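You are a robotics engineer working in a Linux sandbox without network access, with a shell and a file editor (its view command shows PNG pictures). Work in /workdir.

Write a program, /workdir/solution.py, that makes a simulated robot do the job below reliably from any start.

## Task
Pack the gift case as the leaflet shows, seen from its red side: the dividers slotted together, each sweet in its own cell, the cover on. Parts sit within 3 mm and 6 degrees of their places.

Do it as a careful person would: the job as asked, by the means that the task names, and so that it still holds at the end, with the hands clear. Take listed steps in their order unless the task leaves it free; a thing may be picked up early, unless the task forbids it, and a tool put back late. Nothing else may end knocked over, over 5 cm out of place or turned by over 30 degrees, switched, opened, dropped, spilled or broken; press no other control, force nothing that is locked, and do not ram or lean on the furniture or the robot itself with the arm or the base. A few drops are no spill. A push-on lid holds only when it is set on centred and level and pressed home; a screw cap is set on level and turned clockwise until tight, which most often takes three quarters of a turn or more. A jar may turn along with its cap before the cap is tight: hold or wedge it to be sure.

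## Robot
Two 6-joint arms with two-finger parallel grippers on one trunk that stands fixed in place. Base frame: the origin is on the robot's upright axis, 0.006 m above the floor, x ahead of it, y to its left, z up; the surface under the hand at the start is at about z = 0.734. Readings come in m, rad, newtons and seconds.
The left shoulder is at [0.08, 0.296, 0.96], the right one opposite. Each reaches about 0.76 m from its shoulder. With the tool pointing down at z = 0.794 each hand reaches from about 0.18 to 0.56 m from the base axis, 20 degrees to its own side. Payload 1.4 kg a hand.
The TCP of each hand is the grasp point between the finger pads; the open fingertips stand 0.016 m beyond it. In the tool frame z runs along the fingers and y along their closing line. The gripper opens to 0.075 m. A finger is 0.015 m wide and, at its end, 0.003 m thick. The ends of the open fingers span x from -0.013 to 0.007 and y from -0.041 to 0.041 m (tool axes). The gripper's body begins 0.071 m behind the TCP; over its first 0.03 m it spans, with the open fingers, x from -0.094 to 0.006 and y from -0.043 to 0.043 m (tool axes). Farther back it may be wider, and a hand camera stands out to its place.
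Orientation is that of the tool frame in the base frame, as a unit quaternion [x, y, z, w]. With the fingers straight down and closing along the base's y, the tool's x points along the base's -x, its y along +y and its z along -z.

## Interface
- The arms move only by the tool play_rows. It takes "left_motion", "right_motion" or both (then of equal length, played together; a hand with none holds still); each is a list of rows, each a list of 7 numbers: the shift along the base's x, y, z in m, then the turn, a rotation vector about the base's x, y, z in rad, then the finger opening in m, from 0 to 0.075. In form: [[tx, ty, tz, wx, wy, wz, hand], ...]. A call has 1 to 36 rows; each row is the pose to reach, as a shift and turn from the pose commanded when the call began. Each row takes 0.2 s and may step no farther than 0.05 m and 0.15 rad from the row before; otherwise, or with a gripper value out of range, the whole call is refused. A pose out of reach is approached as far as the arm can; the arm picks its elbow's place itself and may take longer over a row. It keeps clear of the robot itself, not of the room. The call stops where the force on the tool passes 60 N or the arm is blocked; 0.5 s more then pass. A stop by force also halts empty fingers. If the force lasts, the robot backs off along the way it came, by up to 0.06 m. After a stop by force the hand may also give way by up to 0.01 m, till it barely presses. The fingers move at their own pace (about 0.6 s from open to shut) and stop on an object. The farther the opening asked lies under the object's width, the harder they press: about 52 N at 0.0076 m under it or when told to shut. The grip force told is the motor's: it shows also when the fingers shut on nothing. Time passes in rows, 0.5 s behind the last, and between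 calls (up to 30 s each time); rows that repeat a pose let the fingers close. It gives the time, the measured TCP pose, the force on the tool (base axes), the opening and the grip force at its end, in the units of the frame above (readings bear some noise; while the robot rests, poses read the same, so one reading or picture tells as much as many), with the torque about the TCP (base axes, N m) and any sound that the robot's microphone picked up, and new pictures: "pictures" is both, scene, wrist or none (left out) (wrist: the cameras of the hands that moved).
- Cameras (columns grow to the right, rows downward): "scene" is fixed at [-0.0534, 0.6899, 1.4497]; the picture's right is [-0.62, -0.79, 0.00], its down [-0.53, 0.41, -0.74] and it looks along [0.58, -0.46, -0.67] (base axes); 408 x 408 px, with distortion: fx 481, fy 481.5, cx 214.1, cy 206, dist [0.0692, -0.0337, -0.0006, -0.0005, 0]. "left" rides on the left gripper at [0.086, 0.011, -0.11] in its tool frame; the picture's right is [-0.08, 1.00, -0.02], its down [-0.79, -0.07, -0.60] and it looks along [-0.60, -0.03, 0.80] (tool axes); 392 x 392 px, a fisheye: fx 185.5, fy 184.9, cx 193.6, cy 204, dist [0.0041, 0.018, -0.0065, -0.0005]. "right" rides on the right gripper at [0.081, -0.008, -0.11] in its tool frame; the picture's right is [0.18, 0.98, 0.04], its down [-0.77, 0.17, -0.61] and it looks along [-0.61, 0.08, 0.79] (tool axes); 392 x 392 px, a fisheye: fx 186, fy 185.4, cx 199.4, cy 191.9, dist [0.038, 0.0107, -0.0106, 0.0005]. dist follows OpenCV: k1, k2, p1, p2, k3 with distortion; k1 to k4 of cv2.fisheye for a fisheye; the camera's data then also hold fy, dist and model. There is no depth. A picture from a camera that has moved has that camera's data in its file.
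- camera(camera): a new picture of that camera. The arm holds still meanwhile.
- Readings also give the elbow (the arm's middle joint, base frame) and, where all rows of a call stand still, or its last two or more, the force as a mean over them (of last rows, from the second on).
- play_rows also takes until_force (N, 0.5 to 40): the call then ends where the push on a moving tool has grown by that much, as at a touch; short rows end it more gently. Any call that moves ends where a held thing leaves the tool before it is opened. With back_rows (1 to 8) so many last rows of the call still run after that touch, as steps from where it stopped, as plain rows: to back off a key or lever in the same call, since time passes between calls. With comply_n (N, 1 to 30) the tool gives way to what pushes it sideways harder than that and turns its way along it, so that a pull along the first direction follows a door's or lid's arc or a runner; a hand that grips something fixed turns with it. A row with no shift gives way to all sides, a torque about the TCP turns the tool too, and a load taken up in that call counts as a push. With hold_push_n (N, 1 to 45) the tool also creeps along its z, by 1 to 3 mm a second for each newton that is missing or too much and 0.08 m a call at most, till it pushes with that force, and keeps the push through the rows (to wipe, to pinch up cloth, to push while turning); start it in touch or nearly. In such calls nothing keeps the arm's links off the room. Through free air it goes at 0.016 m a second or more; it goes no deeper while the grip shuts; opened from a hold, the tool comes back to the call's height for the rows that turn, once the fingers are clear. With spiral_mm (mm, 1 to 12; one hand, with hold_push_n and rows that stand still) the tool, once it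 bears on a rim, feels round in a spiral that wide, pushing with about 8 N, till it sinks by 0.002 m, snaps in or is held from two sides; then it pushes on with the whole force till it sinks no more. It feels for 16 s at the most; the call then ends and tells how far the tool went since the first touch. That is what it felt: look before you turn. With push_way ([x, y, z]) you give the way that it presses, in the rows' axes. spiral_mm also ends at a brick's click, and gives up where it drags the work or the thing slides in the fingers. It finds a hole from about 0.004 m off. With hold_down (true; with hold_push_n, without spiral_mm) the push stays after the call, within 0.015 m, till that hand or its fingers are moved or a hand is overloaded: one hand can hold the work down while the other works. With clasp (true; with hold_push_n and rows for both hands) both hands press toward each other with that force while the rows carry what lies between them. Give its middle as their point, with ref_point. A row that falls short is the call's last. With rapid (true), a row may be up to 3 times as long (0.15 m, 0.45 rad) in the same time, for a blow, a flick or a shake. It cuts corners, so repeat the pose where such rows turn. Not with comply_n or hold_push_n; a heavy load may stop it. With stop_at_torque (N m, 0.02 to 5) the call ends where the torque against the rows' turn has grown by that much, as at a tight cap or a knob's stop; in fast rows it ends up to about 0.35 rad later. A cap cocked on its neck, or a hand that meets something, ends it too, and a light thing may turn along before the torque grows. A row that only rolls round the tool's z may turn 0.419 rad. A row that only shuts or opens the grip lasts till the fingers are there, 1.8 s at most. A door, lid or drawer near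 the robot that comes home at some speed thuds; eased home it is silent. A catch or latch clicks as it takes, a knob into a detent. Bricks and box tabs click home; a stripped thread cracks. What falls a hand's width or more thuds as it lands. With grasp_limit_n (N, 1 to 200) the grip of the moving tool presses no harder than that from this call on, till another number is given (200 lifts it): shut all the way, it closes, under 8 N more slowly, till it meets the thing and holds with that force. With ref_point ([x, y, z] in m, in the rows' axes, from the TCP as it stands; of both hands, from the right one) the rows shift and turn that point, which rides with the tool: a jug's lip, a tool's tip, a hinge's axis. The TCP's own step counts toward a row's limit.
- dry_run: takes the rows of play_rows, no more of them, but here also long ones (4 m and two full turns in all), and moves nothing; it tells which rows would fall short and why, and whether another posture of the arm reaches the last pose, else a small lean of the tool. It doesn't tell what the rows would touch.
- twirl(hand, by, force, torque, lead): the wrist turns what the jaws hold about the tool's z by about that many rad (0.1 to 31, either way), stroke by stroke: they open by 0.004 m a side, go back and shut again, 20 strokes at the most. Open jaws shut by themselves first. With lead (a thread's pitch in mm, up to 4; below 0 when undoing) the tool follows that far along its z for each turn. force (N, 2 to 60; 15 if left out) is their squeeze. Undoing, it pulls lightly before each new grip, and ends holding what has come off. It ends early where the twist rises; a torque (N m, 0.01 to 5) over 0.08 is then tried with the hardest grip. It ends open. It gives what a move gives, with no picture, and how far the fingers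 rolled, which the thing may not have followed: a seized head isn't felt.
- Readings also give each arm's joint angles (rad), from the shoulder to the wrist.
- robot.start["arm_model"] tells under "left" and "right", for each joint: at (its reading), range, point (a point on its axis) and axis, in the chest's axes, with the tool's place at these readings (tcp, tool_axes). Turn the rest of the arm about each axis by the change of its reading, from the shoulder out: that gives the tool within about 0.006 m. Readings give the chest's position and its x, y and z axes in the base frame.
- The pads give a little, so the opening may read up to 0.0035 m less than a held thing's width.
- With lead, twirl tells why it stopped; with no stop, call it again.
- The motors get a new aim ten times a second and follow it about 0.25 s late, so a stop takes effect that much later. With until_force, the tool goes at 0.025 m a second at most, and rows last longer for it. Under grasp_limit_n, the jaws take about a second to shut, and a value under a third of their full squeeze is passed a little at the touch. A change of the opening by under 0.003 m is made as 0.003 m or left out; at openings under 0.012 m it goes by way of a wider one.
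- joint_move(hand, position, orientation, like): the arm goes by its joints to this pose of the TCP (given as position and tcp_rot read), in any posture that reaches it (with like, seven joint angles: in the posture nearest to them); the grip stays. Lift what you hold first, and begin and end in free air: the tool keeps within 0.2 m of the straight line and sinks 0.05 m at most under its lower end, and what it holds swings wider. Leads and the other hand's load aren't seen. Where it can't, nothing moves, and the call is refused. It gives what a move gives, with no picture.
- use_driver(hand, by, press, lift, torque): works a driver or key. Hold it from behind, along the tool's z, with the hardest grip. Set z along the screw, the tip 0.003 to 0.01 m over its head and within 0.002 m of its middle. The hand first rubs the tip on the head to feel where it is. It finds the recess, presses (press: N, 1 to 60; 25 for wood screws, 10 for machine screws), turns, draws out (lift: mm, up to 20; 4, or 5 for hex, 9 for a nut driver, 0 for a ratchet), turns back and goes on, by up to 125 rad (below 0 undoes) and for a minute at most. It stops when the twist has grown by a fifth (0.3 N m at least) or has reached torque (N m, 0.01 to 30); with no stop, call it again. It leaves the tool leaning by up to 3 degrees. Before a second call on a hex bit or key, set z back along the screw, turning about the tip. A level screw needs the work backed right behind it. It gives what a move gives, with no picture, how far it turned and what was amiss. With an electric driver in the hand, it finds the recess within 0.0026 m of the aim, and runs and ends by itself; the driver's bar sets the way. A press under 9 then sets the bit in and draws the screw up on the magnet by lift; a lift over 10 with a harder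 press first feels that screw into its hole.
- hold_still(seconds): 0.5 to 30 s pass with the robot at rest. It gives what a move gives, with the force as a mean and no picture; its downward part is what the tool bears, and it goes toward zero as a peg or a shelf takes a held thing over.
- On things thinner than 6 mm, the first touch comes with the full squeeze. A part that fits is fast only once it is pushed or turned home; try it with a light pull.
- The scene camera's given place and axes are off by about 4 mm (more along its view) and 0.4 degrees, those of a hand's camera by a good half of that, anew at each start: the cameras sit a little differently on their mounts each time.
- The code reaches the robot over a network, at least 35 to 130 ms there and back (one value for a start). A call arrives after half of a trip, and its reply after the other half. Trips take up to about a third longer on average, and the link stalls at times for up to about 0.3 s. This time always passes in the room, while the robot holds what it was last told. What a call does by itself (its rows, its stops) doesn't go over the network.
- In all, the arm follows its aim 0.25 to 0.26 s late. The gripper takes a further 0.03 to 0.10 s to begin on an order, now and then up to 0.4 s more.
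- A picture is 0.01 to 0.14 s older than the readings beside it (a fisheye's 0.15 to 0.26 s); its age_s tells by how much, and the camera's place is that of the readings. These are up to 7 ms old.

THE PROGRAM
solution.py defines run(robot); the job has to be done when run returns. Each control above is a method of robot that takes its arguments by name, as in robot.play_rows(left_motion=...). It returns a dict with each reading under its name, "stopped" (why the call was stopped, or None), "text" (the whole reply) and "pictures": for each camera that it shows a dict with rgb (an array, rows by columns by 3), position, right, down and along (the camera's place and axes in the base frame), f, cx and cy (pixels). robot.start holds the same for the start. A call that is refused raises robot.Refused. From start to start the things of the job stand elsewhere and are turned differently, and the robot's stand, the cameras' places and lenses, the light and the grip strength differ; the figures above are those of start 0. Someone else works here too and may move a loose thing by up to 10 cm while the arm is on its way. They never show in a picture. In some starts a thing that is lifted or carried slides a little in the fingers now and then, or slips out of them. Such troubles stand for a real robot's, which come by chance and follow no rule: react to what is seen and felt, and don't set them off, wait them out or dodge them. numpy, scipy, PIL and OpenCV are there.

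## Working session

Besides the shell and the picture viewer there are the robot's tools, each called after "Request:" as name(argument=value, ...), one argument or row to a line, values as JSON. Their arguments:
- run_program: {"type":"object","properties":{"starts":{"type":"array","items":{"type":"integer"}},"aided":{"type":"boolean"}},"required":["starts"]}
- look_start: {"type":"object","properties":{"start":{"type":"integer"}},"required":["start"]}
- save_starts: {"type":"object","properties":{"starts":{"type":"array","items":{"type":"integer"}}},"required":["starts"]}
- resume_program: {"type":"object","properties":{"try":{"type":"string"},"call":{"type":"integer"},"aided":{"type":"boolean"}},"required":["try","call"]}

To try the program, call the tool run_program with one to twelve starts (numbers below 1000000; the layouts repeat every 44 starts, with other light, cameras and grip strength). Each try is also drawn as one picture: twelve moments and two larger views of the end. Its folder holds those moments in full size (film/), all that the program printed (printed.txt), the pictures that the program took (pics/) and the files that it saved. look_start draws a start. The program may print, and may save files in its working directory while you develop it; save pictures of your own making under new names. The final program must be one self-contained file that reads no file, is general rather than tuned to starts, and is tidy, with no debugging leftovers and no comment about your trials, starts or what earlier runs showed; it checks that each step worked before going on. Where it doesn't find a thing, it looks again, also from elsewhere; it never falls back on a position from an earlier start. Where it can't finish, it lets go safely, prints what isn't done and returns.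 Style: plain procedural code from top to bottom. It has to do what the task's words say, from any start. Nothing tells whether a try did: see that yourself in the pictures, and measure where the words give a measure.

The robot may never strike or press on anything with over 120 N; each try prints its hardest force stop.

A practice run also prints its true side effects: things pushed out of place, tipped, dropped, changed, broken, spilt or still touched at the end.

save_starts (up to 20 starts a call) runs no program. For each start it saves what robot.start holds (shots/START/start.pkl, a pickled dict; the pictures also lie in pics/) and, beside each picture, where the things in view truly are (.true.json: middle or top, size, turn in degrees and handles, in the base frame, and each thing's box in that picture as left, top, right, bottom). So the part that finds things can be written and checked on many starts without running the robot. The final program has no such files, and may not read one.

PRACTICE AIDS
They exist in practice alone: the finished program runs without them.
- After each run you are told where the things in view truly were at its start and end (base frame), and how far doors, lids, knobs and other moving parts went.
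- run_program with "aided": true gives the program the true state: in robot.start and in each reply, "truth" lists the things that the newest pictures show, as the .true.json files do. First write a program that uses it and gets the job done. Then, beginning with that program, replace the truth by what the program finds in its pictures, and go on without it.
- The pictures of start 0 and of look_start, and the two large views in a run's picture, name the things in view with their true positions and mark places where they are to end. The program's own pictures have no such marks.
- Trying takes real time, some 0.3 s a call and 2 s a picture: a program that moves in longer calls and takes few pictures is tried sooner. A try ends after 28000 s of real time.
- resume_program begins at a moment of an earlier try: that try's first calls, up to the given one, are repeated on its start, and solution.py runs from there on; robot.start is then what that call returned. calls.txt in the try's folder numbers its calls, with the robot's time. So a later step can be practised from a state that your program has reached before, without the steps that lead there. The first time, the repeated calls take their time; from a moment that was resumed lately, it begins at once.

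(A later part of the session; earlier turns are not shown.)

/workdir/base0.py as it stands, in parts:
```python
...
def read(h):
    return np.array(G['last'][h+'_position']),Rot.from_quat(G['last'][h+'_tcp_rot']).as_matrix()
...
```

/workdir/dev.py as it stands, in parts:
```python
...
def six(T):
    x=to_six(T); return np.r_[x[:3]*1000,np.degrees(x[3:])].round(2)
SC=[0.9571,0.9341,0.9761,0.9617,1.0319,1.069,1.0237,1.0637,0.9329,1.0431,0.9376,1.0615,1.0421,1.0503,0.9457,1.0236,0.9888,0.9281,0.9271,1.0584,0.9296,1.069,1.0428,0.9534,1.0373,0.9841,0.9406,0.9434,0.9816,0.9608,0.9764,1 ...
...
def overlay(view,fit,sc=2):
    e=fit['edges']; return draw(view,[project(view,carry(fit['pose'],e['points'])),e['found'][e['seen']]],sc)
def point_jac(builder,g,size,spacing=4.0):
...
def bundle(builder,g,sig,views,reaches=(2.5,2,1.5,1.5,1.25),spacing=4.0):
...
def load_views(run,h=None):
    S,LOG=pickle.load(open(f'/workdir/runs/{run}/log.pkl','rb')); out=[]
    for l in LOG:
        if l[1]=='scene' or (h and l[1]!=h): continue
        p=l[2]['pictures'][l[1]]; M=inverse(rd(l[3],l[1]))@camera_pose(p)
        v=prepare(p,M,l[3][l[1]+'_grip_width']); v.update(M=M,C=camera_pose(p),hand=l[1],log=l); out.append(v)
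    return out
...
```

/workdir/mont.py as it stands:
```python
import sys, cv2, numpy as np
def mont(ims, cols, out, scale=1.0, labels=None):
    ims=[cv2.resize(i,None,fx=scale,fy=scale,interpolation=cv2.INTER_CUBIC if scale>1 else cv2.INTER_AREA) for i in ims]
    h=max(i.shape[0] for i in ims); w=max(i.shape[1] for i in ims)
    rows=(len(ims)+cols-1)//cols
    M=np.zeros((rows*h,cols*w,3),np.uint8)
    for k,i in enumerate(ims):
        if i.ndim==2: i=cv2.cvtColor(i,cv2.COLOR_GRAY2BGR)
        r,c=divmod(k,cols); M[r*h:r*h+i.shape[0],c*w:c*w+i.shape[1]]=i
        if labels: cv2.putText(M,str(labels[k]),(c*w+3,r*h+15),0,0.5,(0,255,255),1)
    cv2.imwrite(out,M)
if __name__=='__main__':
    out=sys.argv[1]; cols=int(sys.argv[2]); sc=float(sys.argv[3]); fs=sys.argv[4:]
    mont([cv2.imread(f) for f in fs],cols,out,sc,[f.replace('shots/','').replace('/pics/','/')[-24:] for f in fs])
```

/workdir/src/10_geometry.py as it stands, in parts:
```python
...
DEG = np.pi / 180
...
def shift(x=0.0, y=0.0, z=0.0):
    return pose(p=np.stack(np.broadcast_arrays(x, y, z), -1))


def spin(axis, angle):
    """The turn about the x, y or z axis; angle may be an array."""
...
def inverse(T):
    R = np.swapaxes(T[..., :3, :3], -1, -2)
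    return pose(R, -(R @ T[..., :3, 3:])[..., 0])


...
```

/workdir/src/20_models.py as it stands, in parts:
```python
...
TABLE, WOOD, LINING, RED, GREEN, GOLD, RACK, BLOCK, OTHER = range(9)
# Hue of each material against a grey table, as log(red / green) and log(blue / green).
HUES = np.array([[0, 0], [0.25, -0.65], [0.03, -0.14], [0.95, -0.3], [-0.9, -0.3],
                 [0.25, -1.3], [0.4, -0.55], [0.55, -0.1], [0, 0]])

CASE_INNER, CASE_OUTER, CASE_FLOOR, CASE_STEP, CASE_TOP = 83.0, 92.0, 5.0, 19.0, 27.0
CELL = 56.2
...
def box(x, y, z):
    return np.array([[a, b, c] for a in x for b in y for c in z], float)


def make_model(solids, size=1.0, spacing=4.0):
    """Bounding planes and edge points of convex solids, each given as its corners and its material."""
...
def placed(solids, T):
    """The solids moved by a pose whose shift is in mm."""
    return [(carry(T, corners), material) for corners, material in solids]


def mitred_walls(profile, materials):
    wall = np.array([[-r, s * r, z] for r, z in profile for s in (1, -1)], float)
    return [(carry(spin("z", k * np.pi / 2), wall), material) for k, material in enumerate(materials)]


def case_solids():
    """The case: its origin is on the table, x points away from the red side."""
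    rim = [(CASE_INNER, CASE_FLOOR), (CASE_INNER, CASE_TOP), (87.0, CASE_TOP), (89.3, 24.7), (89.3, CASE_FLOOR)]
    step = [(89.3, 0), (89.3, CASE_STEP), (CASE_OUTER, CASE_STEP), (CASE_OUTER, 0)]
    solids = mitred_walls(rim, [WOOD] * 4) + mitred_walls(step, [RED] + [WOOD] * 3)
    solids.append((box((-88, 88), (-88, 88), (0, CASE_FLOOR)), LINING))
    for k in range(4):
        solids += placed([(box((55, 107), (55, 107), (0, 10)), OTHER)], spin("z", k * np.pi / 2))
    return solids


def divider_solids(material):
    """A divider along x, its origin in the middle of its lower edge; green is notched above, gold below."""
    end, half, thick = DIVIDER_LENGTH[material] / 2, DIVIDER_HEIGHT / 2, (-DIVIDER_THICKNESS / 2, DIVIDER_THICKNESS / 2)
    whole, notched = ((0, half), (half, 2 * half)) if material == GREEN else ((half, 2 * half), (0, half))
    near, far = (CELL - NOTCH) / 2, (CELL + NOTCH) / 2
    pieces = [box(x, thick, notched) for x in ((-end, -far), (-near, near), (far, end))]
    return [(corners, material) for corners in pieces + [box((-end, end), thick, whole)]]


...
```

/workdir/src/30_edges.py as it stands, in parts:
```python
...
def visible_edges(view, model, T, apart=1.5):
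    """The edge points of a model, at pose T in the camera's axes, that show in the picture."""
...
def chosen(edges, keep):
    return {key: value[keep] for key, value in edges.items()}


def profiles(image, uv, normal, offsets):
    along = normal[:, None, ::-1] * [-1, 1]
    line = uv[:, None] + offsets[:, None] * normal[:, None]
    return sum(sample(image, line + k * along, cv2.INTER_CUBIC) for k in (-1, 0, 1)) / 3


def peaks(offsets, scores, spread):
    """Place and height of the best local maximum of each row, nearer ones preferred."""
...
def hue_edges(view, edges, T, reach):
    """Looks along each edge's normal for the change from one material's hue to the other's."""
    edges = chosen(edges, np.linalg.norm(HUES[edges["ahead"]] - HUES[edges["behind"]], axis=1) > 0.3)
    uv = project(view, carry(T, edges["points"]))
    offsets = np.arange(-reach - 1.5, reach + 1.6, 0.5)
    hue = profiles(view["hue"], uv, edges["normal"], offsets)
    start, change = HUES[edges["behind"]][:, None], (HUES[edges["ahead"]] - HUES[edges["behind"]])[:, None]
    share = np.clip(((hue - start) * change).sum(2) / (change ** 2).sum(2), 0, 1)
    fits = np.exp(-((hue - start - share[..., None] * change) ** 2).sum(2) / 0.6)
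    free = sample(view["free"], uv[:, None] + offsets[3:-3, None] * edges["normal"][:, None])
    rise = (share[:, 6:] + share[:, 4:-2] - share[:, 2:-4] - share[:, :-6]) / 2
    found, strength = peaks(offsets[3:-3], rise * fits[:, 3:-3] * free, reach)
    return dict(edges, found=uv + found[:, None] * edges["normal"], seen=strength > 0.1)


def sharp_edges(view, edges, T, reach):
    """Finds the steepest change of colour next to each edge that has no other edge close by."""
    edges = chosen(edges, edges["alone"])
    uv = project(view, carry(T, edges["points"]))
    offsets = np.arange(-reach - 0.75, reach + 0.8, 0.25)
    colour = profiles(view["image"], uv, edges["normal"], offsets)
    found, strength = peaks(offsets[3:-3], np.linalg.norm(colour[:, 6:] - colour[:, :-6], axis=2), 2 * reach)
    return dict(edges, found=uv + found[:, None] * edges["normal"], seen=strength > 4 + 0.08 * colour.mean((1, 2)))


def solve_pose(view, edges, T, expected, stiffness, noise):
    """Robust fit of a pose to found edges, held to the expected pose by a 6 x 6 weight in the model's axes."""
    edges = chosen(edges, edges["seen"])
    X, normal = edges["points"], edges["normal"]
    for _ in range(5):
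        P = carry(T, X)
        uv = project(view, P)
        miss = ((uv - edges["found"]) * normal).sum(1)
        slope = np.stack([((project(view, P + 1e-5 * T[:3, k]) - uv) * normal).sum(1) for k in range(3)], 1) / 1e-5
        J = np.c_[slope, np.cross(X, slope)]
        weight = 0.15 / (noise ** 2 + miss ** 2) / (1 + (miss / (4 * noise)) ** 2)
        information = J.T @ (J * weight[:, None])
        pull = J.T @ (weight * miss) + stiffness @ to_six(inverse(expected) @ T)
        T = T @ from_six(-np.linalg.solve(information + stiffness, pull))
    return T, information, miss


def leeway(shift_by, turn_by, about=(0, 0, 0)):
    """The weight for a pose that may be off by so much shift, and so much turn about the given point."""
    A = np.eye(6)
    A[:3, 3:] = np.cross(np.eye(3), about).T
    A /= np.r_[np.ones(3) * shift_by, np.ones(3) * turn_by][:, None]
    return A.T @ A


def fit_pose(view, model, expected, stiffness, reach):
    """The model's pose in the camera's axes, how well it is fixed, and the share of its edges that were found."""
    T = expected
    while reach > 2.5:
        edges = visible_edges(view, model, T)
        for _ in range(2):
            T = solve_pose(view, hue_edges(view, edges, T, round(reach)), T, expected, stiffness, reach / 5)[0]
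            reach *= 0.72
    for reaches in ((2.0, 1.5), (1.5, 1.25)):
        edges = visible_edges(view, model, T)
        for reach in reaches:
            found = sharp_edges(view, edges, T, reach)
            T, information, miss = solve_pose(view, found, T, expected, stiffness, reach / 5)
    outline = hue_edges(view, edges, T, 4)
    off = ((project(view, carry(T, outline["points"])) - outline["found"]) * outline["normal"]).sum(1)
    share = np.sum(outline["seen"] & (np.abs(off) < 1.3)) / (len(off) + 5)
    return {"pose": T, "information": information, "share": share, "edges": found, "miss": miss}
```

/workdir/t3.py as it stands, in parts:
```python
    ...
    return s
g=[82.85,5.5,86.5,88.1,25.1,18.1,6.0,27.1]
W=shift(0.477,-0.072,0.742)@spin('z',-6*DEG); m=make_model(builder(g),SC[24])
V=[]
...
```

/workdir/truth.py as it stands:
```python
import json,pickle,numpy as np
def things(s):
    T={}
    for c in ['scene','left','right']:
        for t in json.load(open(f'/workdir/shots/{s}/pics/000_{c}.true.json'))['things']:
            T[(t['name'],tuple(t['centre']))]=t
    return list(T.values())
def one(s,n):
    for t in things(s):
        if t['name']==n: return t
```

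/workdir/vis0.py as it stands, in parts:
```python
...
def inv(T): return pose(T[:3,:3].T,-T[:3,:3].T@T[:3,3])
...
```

View /workdir/v/a.png

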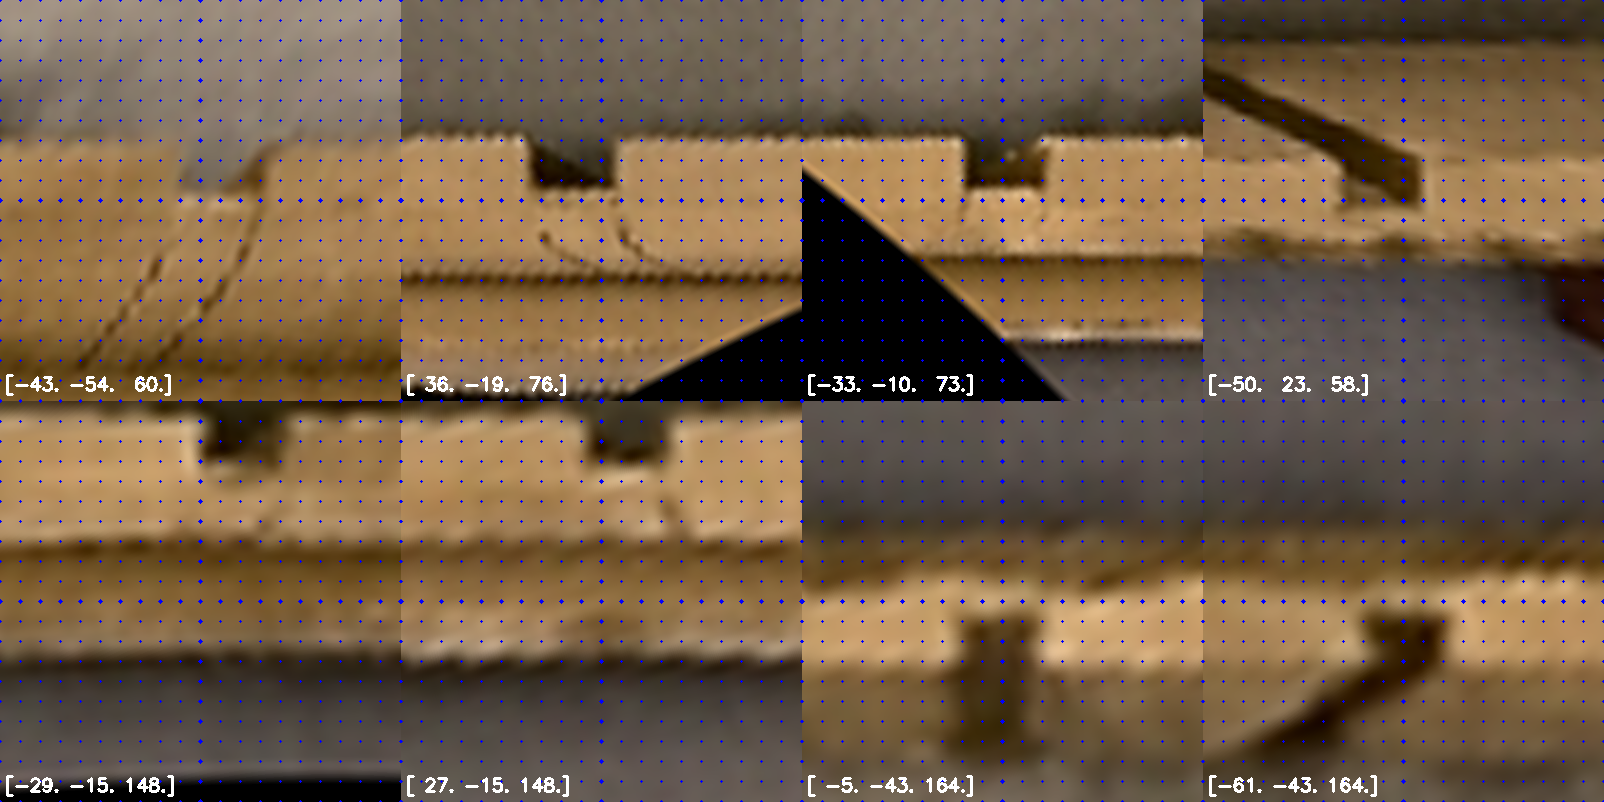

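```bash
cd /workdir && python3 - <<'E'
import re
s=open('src/20_models.py').read()
a=s.index('def case_solids'); b=s.index('def divider_solids')
s=s[:a]+'''def case_solids():
    """The case and the corner blocks that hold it: the origin is on the table, x points away from the red side."""
    rim = [(CASE_INNER, 3), (CASE_INNER, CASE_TOP), (86.6, CASE_TOP), (88, 25.1), (88, 3)]
    step = [(r, z) for r in (88, CASE_OUTER) for z in (CASE_FLOOR, CASE_STEP)]
    foot = [(r, z) for r in (88, CASE_OUTER) for z in (0, CASE_FLOOR)]
    solids = mitred_walls(rim, [WOOD] * 4) + mitred_walls(step, [RED] + [WOOD] * 3) + mitred_walls(foot, [WOOD] * 4)
    solids.append((box((-CASE_INNER, CASE_INNER), (-CASE_INNER, CASE_INNER), (0, CASE_FLOOR)), LINING))
    block = [(box((64, 106), (92, 106), (0, 10)), OTHER), (box((92, 106), (64, 106), (0, 10)), OTHER)]
    return solids + [solid for k in range(4) for solid in placed(block, spin("z", k * np.pi / 2))]


'''+s[b:]
s=s.replace('83.0, 92.0, 5.0, 19.0, 27.0','82.9, 92.0, 5.8, 18.3, 27.1').replace('[0.25, -0.65], [0.03, -0.14], [0.95, -0.3]','[0.23, -0.42], [0.04, -0.07], [0.9, -0.3]')
open('src/20_models.py','w').write(s)
E
cat > t4.py <<'E'
from dev import *
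W=shift(0.477,-0.072,0.742)@spin('z',-6*DEG); m=make_model(case_solids(),SC[24])
v=load_views('005_start24')[3]; T0=T=inverse(v['C'])@W; st=leeway(0.006,4*DEG); ims=[]
for reach in [20,14,10,7,5,3]:
    e=hue_edges(v,visible_edges(v,m,T),T,reach); ims.append(overlay(v,dict(pose=T,edges=e),3)[:650,150:1100])
    T=solve_pose(v,e,T,T0,st,reach/5)[0]; print(six(inverse(T0)@T))
f=fit_pose(v,m,T0,st,20); print(six(inverse(T0)@f['pose']))
mont([ims[0],ims[5],overlay(v,f,3)[:650,150:1100],cv2.resize((v['free']*100+v['rgb'][...,1]*0.6).astype(np.uint8),None,fx=1.6,fy=1.6)],2,'v/a.png',0.8)
E
python3 t4.py
```

```text
[ 1.66  4.55 -2.1   1.81 -0.03 -0.23]
[ 1.83  5.13 -2.14  1.48  0.26 -0.46]
[ 1.75  5.4  -2.03  1.26  0.37 -0.56]
[ 1.45  5.53 -1.72  1.06  0.33 -0.7 ]
[ 1.2   5.48 -1.4   0.88  0.35 -0.81]
[ 0.94  5.69 -1.21  1.02  0.46 -0.89]
[ 1.07  4.77 -0.95  1.8   0.64 -0.83]
```

View /workdir/v/a.png

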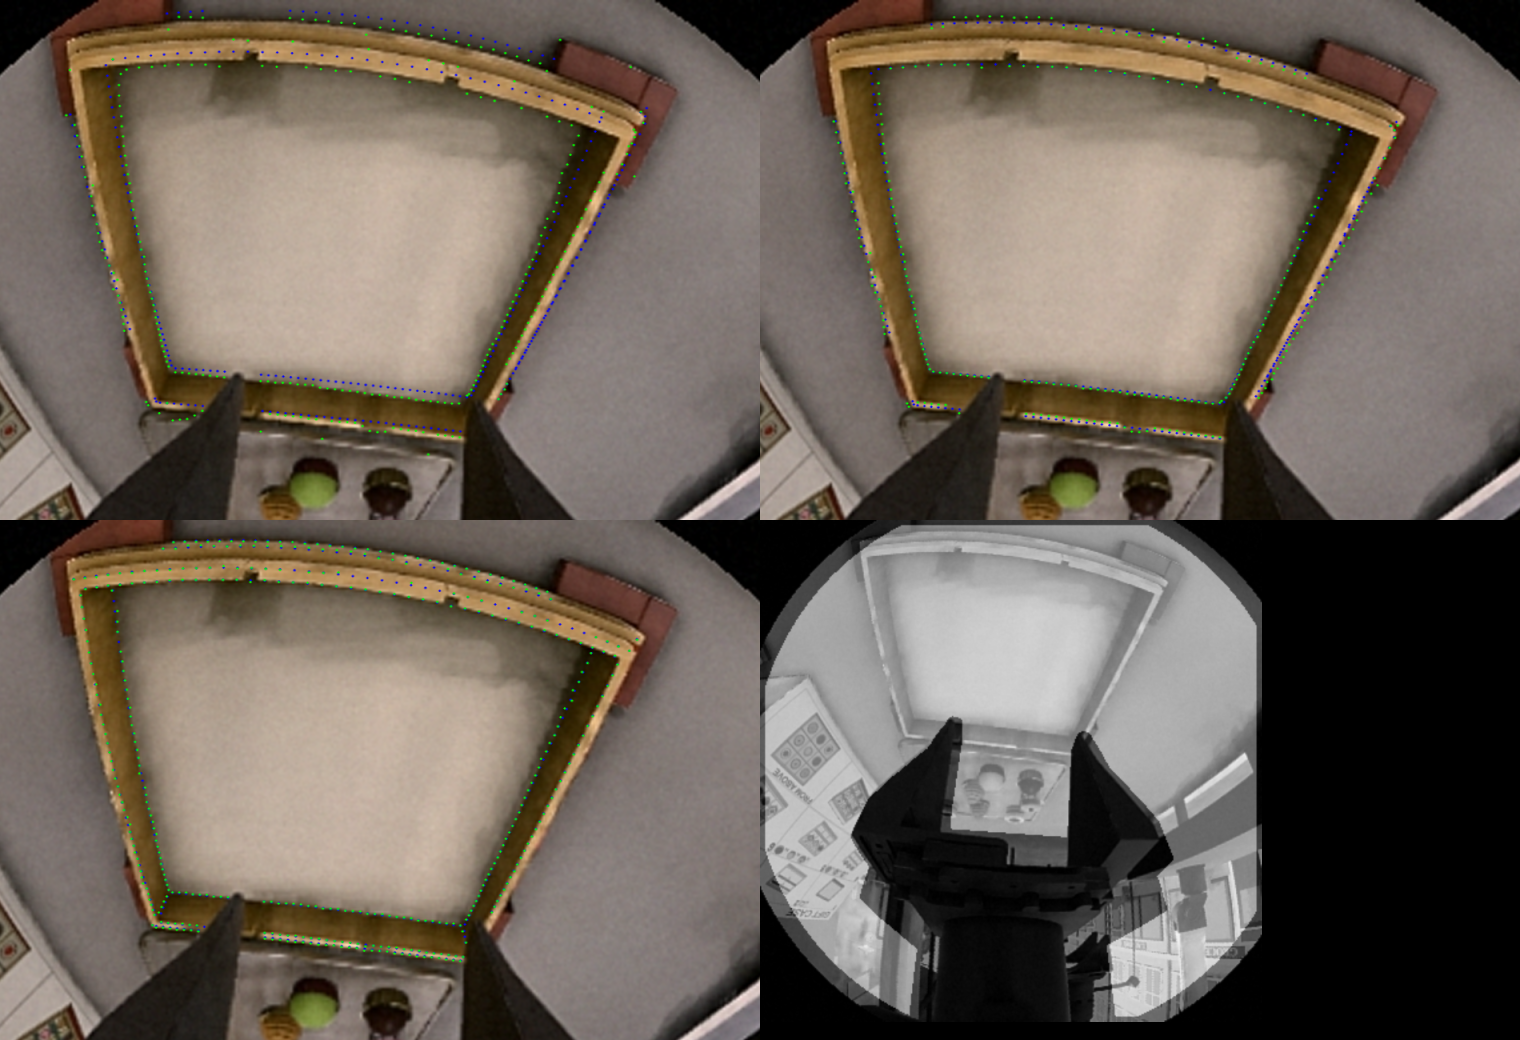

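```bash
cd /workdir && python3 - <<'E'
s=open('src/30_edges.py').read()
s=s.replace('''(change ** 2).sum(2), 0, 1)''','''(change ** 2).sum(2), -0.3, 1.4)''')
s=s.replace('''    found, strength = peaks(offsets[3:-3], rise * fits[:, 3:-3] * free, reach)
    return dict(edges, found=uv + found[:, None] * edges["normal"], seen=strength > 0.1)''','''    colour = profiles(view["image"], uv, edges["normal"], offsets)
    step = np.linalg.norm(colour[:, 4:-2] - colour[:, 2:-4], axis=2)
    found, strength = peaks(offsets[3:-3], rise * fits[:, 3:-3] * free * np.sqrt(step / 20), reach)
    return dict(edges, found=uv + found[:, None] * edges["normal"], trust=np.clip(strength / 0.25 - 0.3, 0, 1))''')
s=s.replace('''seen=strength > 4 + 0.08 * colour.mean((1, 2)))''','''
                trust=np.clip(strength / (10 + 0.25 * colour.mean((1, 2))) - 0.25, 0, 1) ** 2)''').replace('edges["normal"], \n','edges["normal"],\n')
s=s.replace('''chosen(edges, edges["seen"])''','''chosen(edges, edges["trust"] > 0)''').replace('weight = 0.15 /','weight = 0.15 * edges["trust"] /').replace('outline["seen"]','(outline["trust"] > 0)')
open('src/30_edges.py','w').write(s)
s=open('dev.py').read().replace("e['seen']","(e['trust']>0.1)").replace("w=0.15/","w=0.15*e['trust']/")
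open('dev.py','w').write(s)
s=open('t3.py').read().replace("g=[82.85,5.5,86.5,88.1,25.1,18.1,6.0,27.1]\nims","g=bundle(builder,g,[1]*7+[0.01],V)\nims")
open('t3.py','w').write(s)
E
python3 t3.py | cut -c1-200; cp v/a.png v/b.png; python3 t2.py
```

```text
0.88 0.61 0.74 0.79 0.69 0.66 0.75 0.68 0.7 0.61 0.72 0.64 0.66 [82.92  5.15 86.69 88.06 25.08 18.46  6.   27.1 ] 0.147 sd [0.09 0.07 0.05 0.06 0.16 0.12 1.   0.01]
0 45 [ 0.069 -0.117] [ 0.197 -0.247] [ 0.043 -0.007] [ 0.996 -0.109]
[82.93  5.31 86.76 87.96 24.59 18.4   5.79 27.1 ] 0.15 sd [0.04 0.08 0.05 0.06 0.16 0.11 0.13 0.01]
7 49 [ 0.04  -0.026] [ 0.231 -0.285] [ 0.042 -0.064] [ 1.207 -0.048]
[82.83  5.71 86.74 87.81 24.6  18.38  6.21 27.1 ] 0.139 sd [0.04 0.06 0.05 0.04 0.11 0.08 0.1  0.01]
14 48 [ 0.028 -0.031] [ 0.16  -0.452] [ 0.005 -0.084] [ 0.858 -0.72 ]
[82.83  5.69 86.7  88.03 24.97 18.47  6.17 27.1 ] 0.139 sd [0.04 0.06 0.05 0.05 0.13 0.1  0.15 0.01]
27 49 [ 0.019 -0.032] [ 0.262 -0.401] [ 0.059 -0.033] [ 1.166 -0.286]
[82.94  5.59 86.81 88.01 24.72 18.18  6.12 27.1 ] 0.134 sd [0.07 0.06 0.05 0.04 0.12 0.09 0.12 0.01]
20 49 [ 0.047 -0.107] [ 0.251 -0.422] [ 0.083 -0.079] [ 1.075 -0.582]
[82.57  5.95 86.94 87.93 25.55 18.63  6.71 27.1 ] 0.196 sd [0.03 0.06 0.32 0.05 0.12 0.12 0.18 0.01]
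23 47 [ 0.016 -0.009] [ 0.236 -0.287] [ 0.039 -0.051] [ 1.    -0.062]
[82.79  6.39 86.91 87.63 24.45 18.28  6.54 27.1 ] 0.127 sd [0.06 0.09 0.09 0.06 0.15 0.09 0.15 0.01]
0 2372 0.1711701081723583 [0.42 0.45 0.48 0.48 0.59 0.63 0.85] 0.16720994585184246
7 2372 0.1652189858105718 [0.58 0.59 0.6  0.62 0.73 0.79 0.86] 0.18283565105934152
14 2372 0.17830630711146764 [0.49 0.54 0.56 0.56 0.63 0.71 0.84] 0.18020654812846676
27 2372 0.18337928032388492 [0.5  0.6  0.63 0.63 0.68 0.74 0.93] 0.13952173106450835
20 2372 0.18858702328740334 [0.54 0.54 0.57 0.59 0.64 0.7  0.84] 0.22057561961868372
23 2372 0.17588664074333346 [0.   0.52 0.53 0.54 0.68 0.72 0.86] 0.19187746247917548
```

View /workdir/v/b.png

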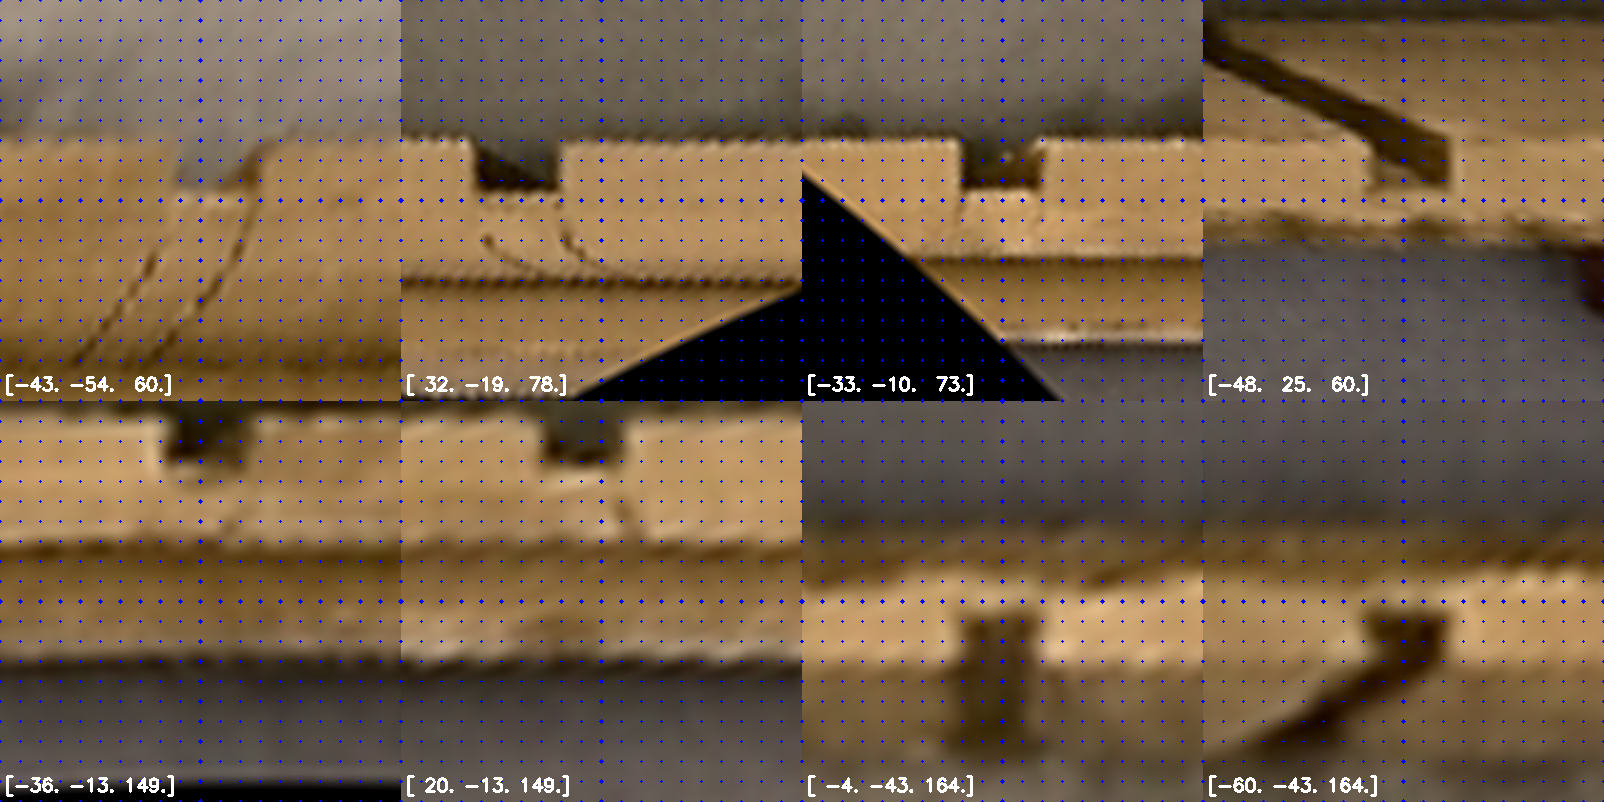

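```bash
cd /workdir && cat > t4.py <<'E'
from dev import *
W=shift(0.477,-0.072,0.742)@spin('z',-6*DEG); m=make_model(case_solids(),SC[24]); ims=[]
for v in [load_views('005_start24')[3],load_views('006_start24')[2]]:
    T0=T=inverse(v['C'])@W; st=leeway(0.006,4*DEG)
    f=fit_pose(v,m,T0,st,20); print(six(inverse(T0)@f['pose']),inverse(f['pose'])[:3,3]*1000/SC[24], np.sqrt(np.diag(np.linalg.inv(f['information'])))*1000)
    ims.append(overlay(v,f,4)[:750,150:1500])
mont(ims,1,'v/a.png')
E
python3 t4.py
```

```text
[ 1.54 -0.14 -0.41  4.33  0.82 -0.74] [ -8.594 -98.738 176.365] [0.152 0.121 0.216 2.31  3.285 1.646]
[ 1.5   4.04 -0.93  1.73  0.25 -0.77] [   7.648 -105.448  103.349] [0.277 0.116 0.076 1.525 4.181 1.784]
```

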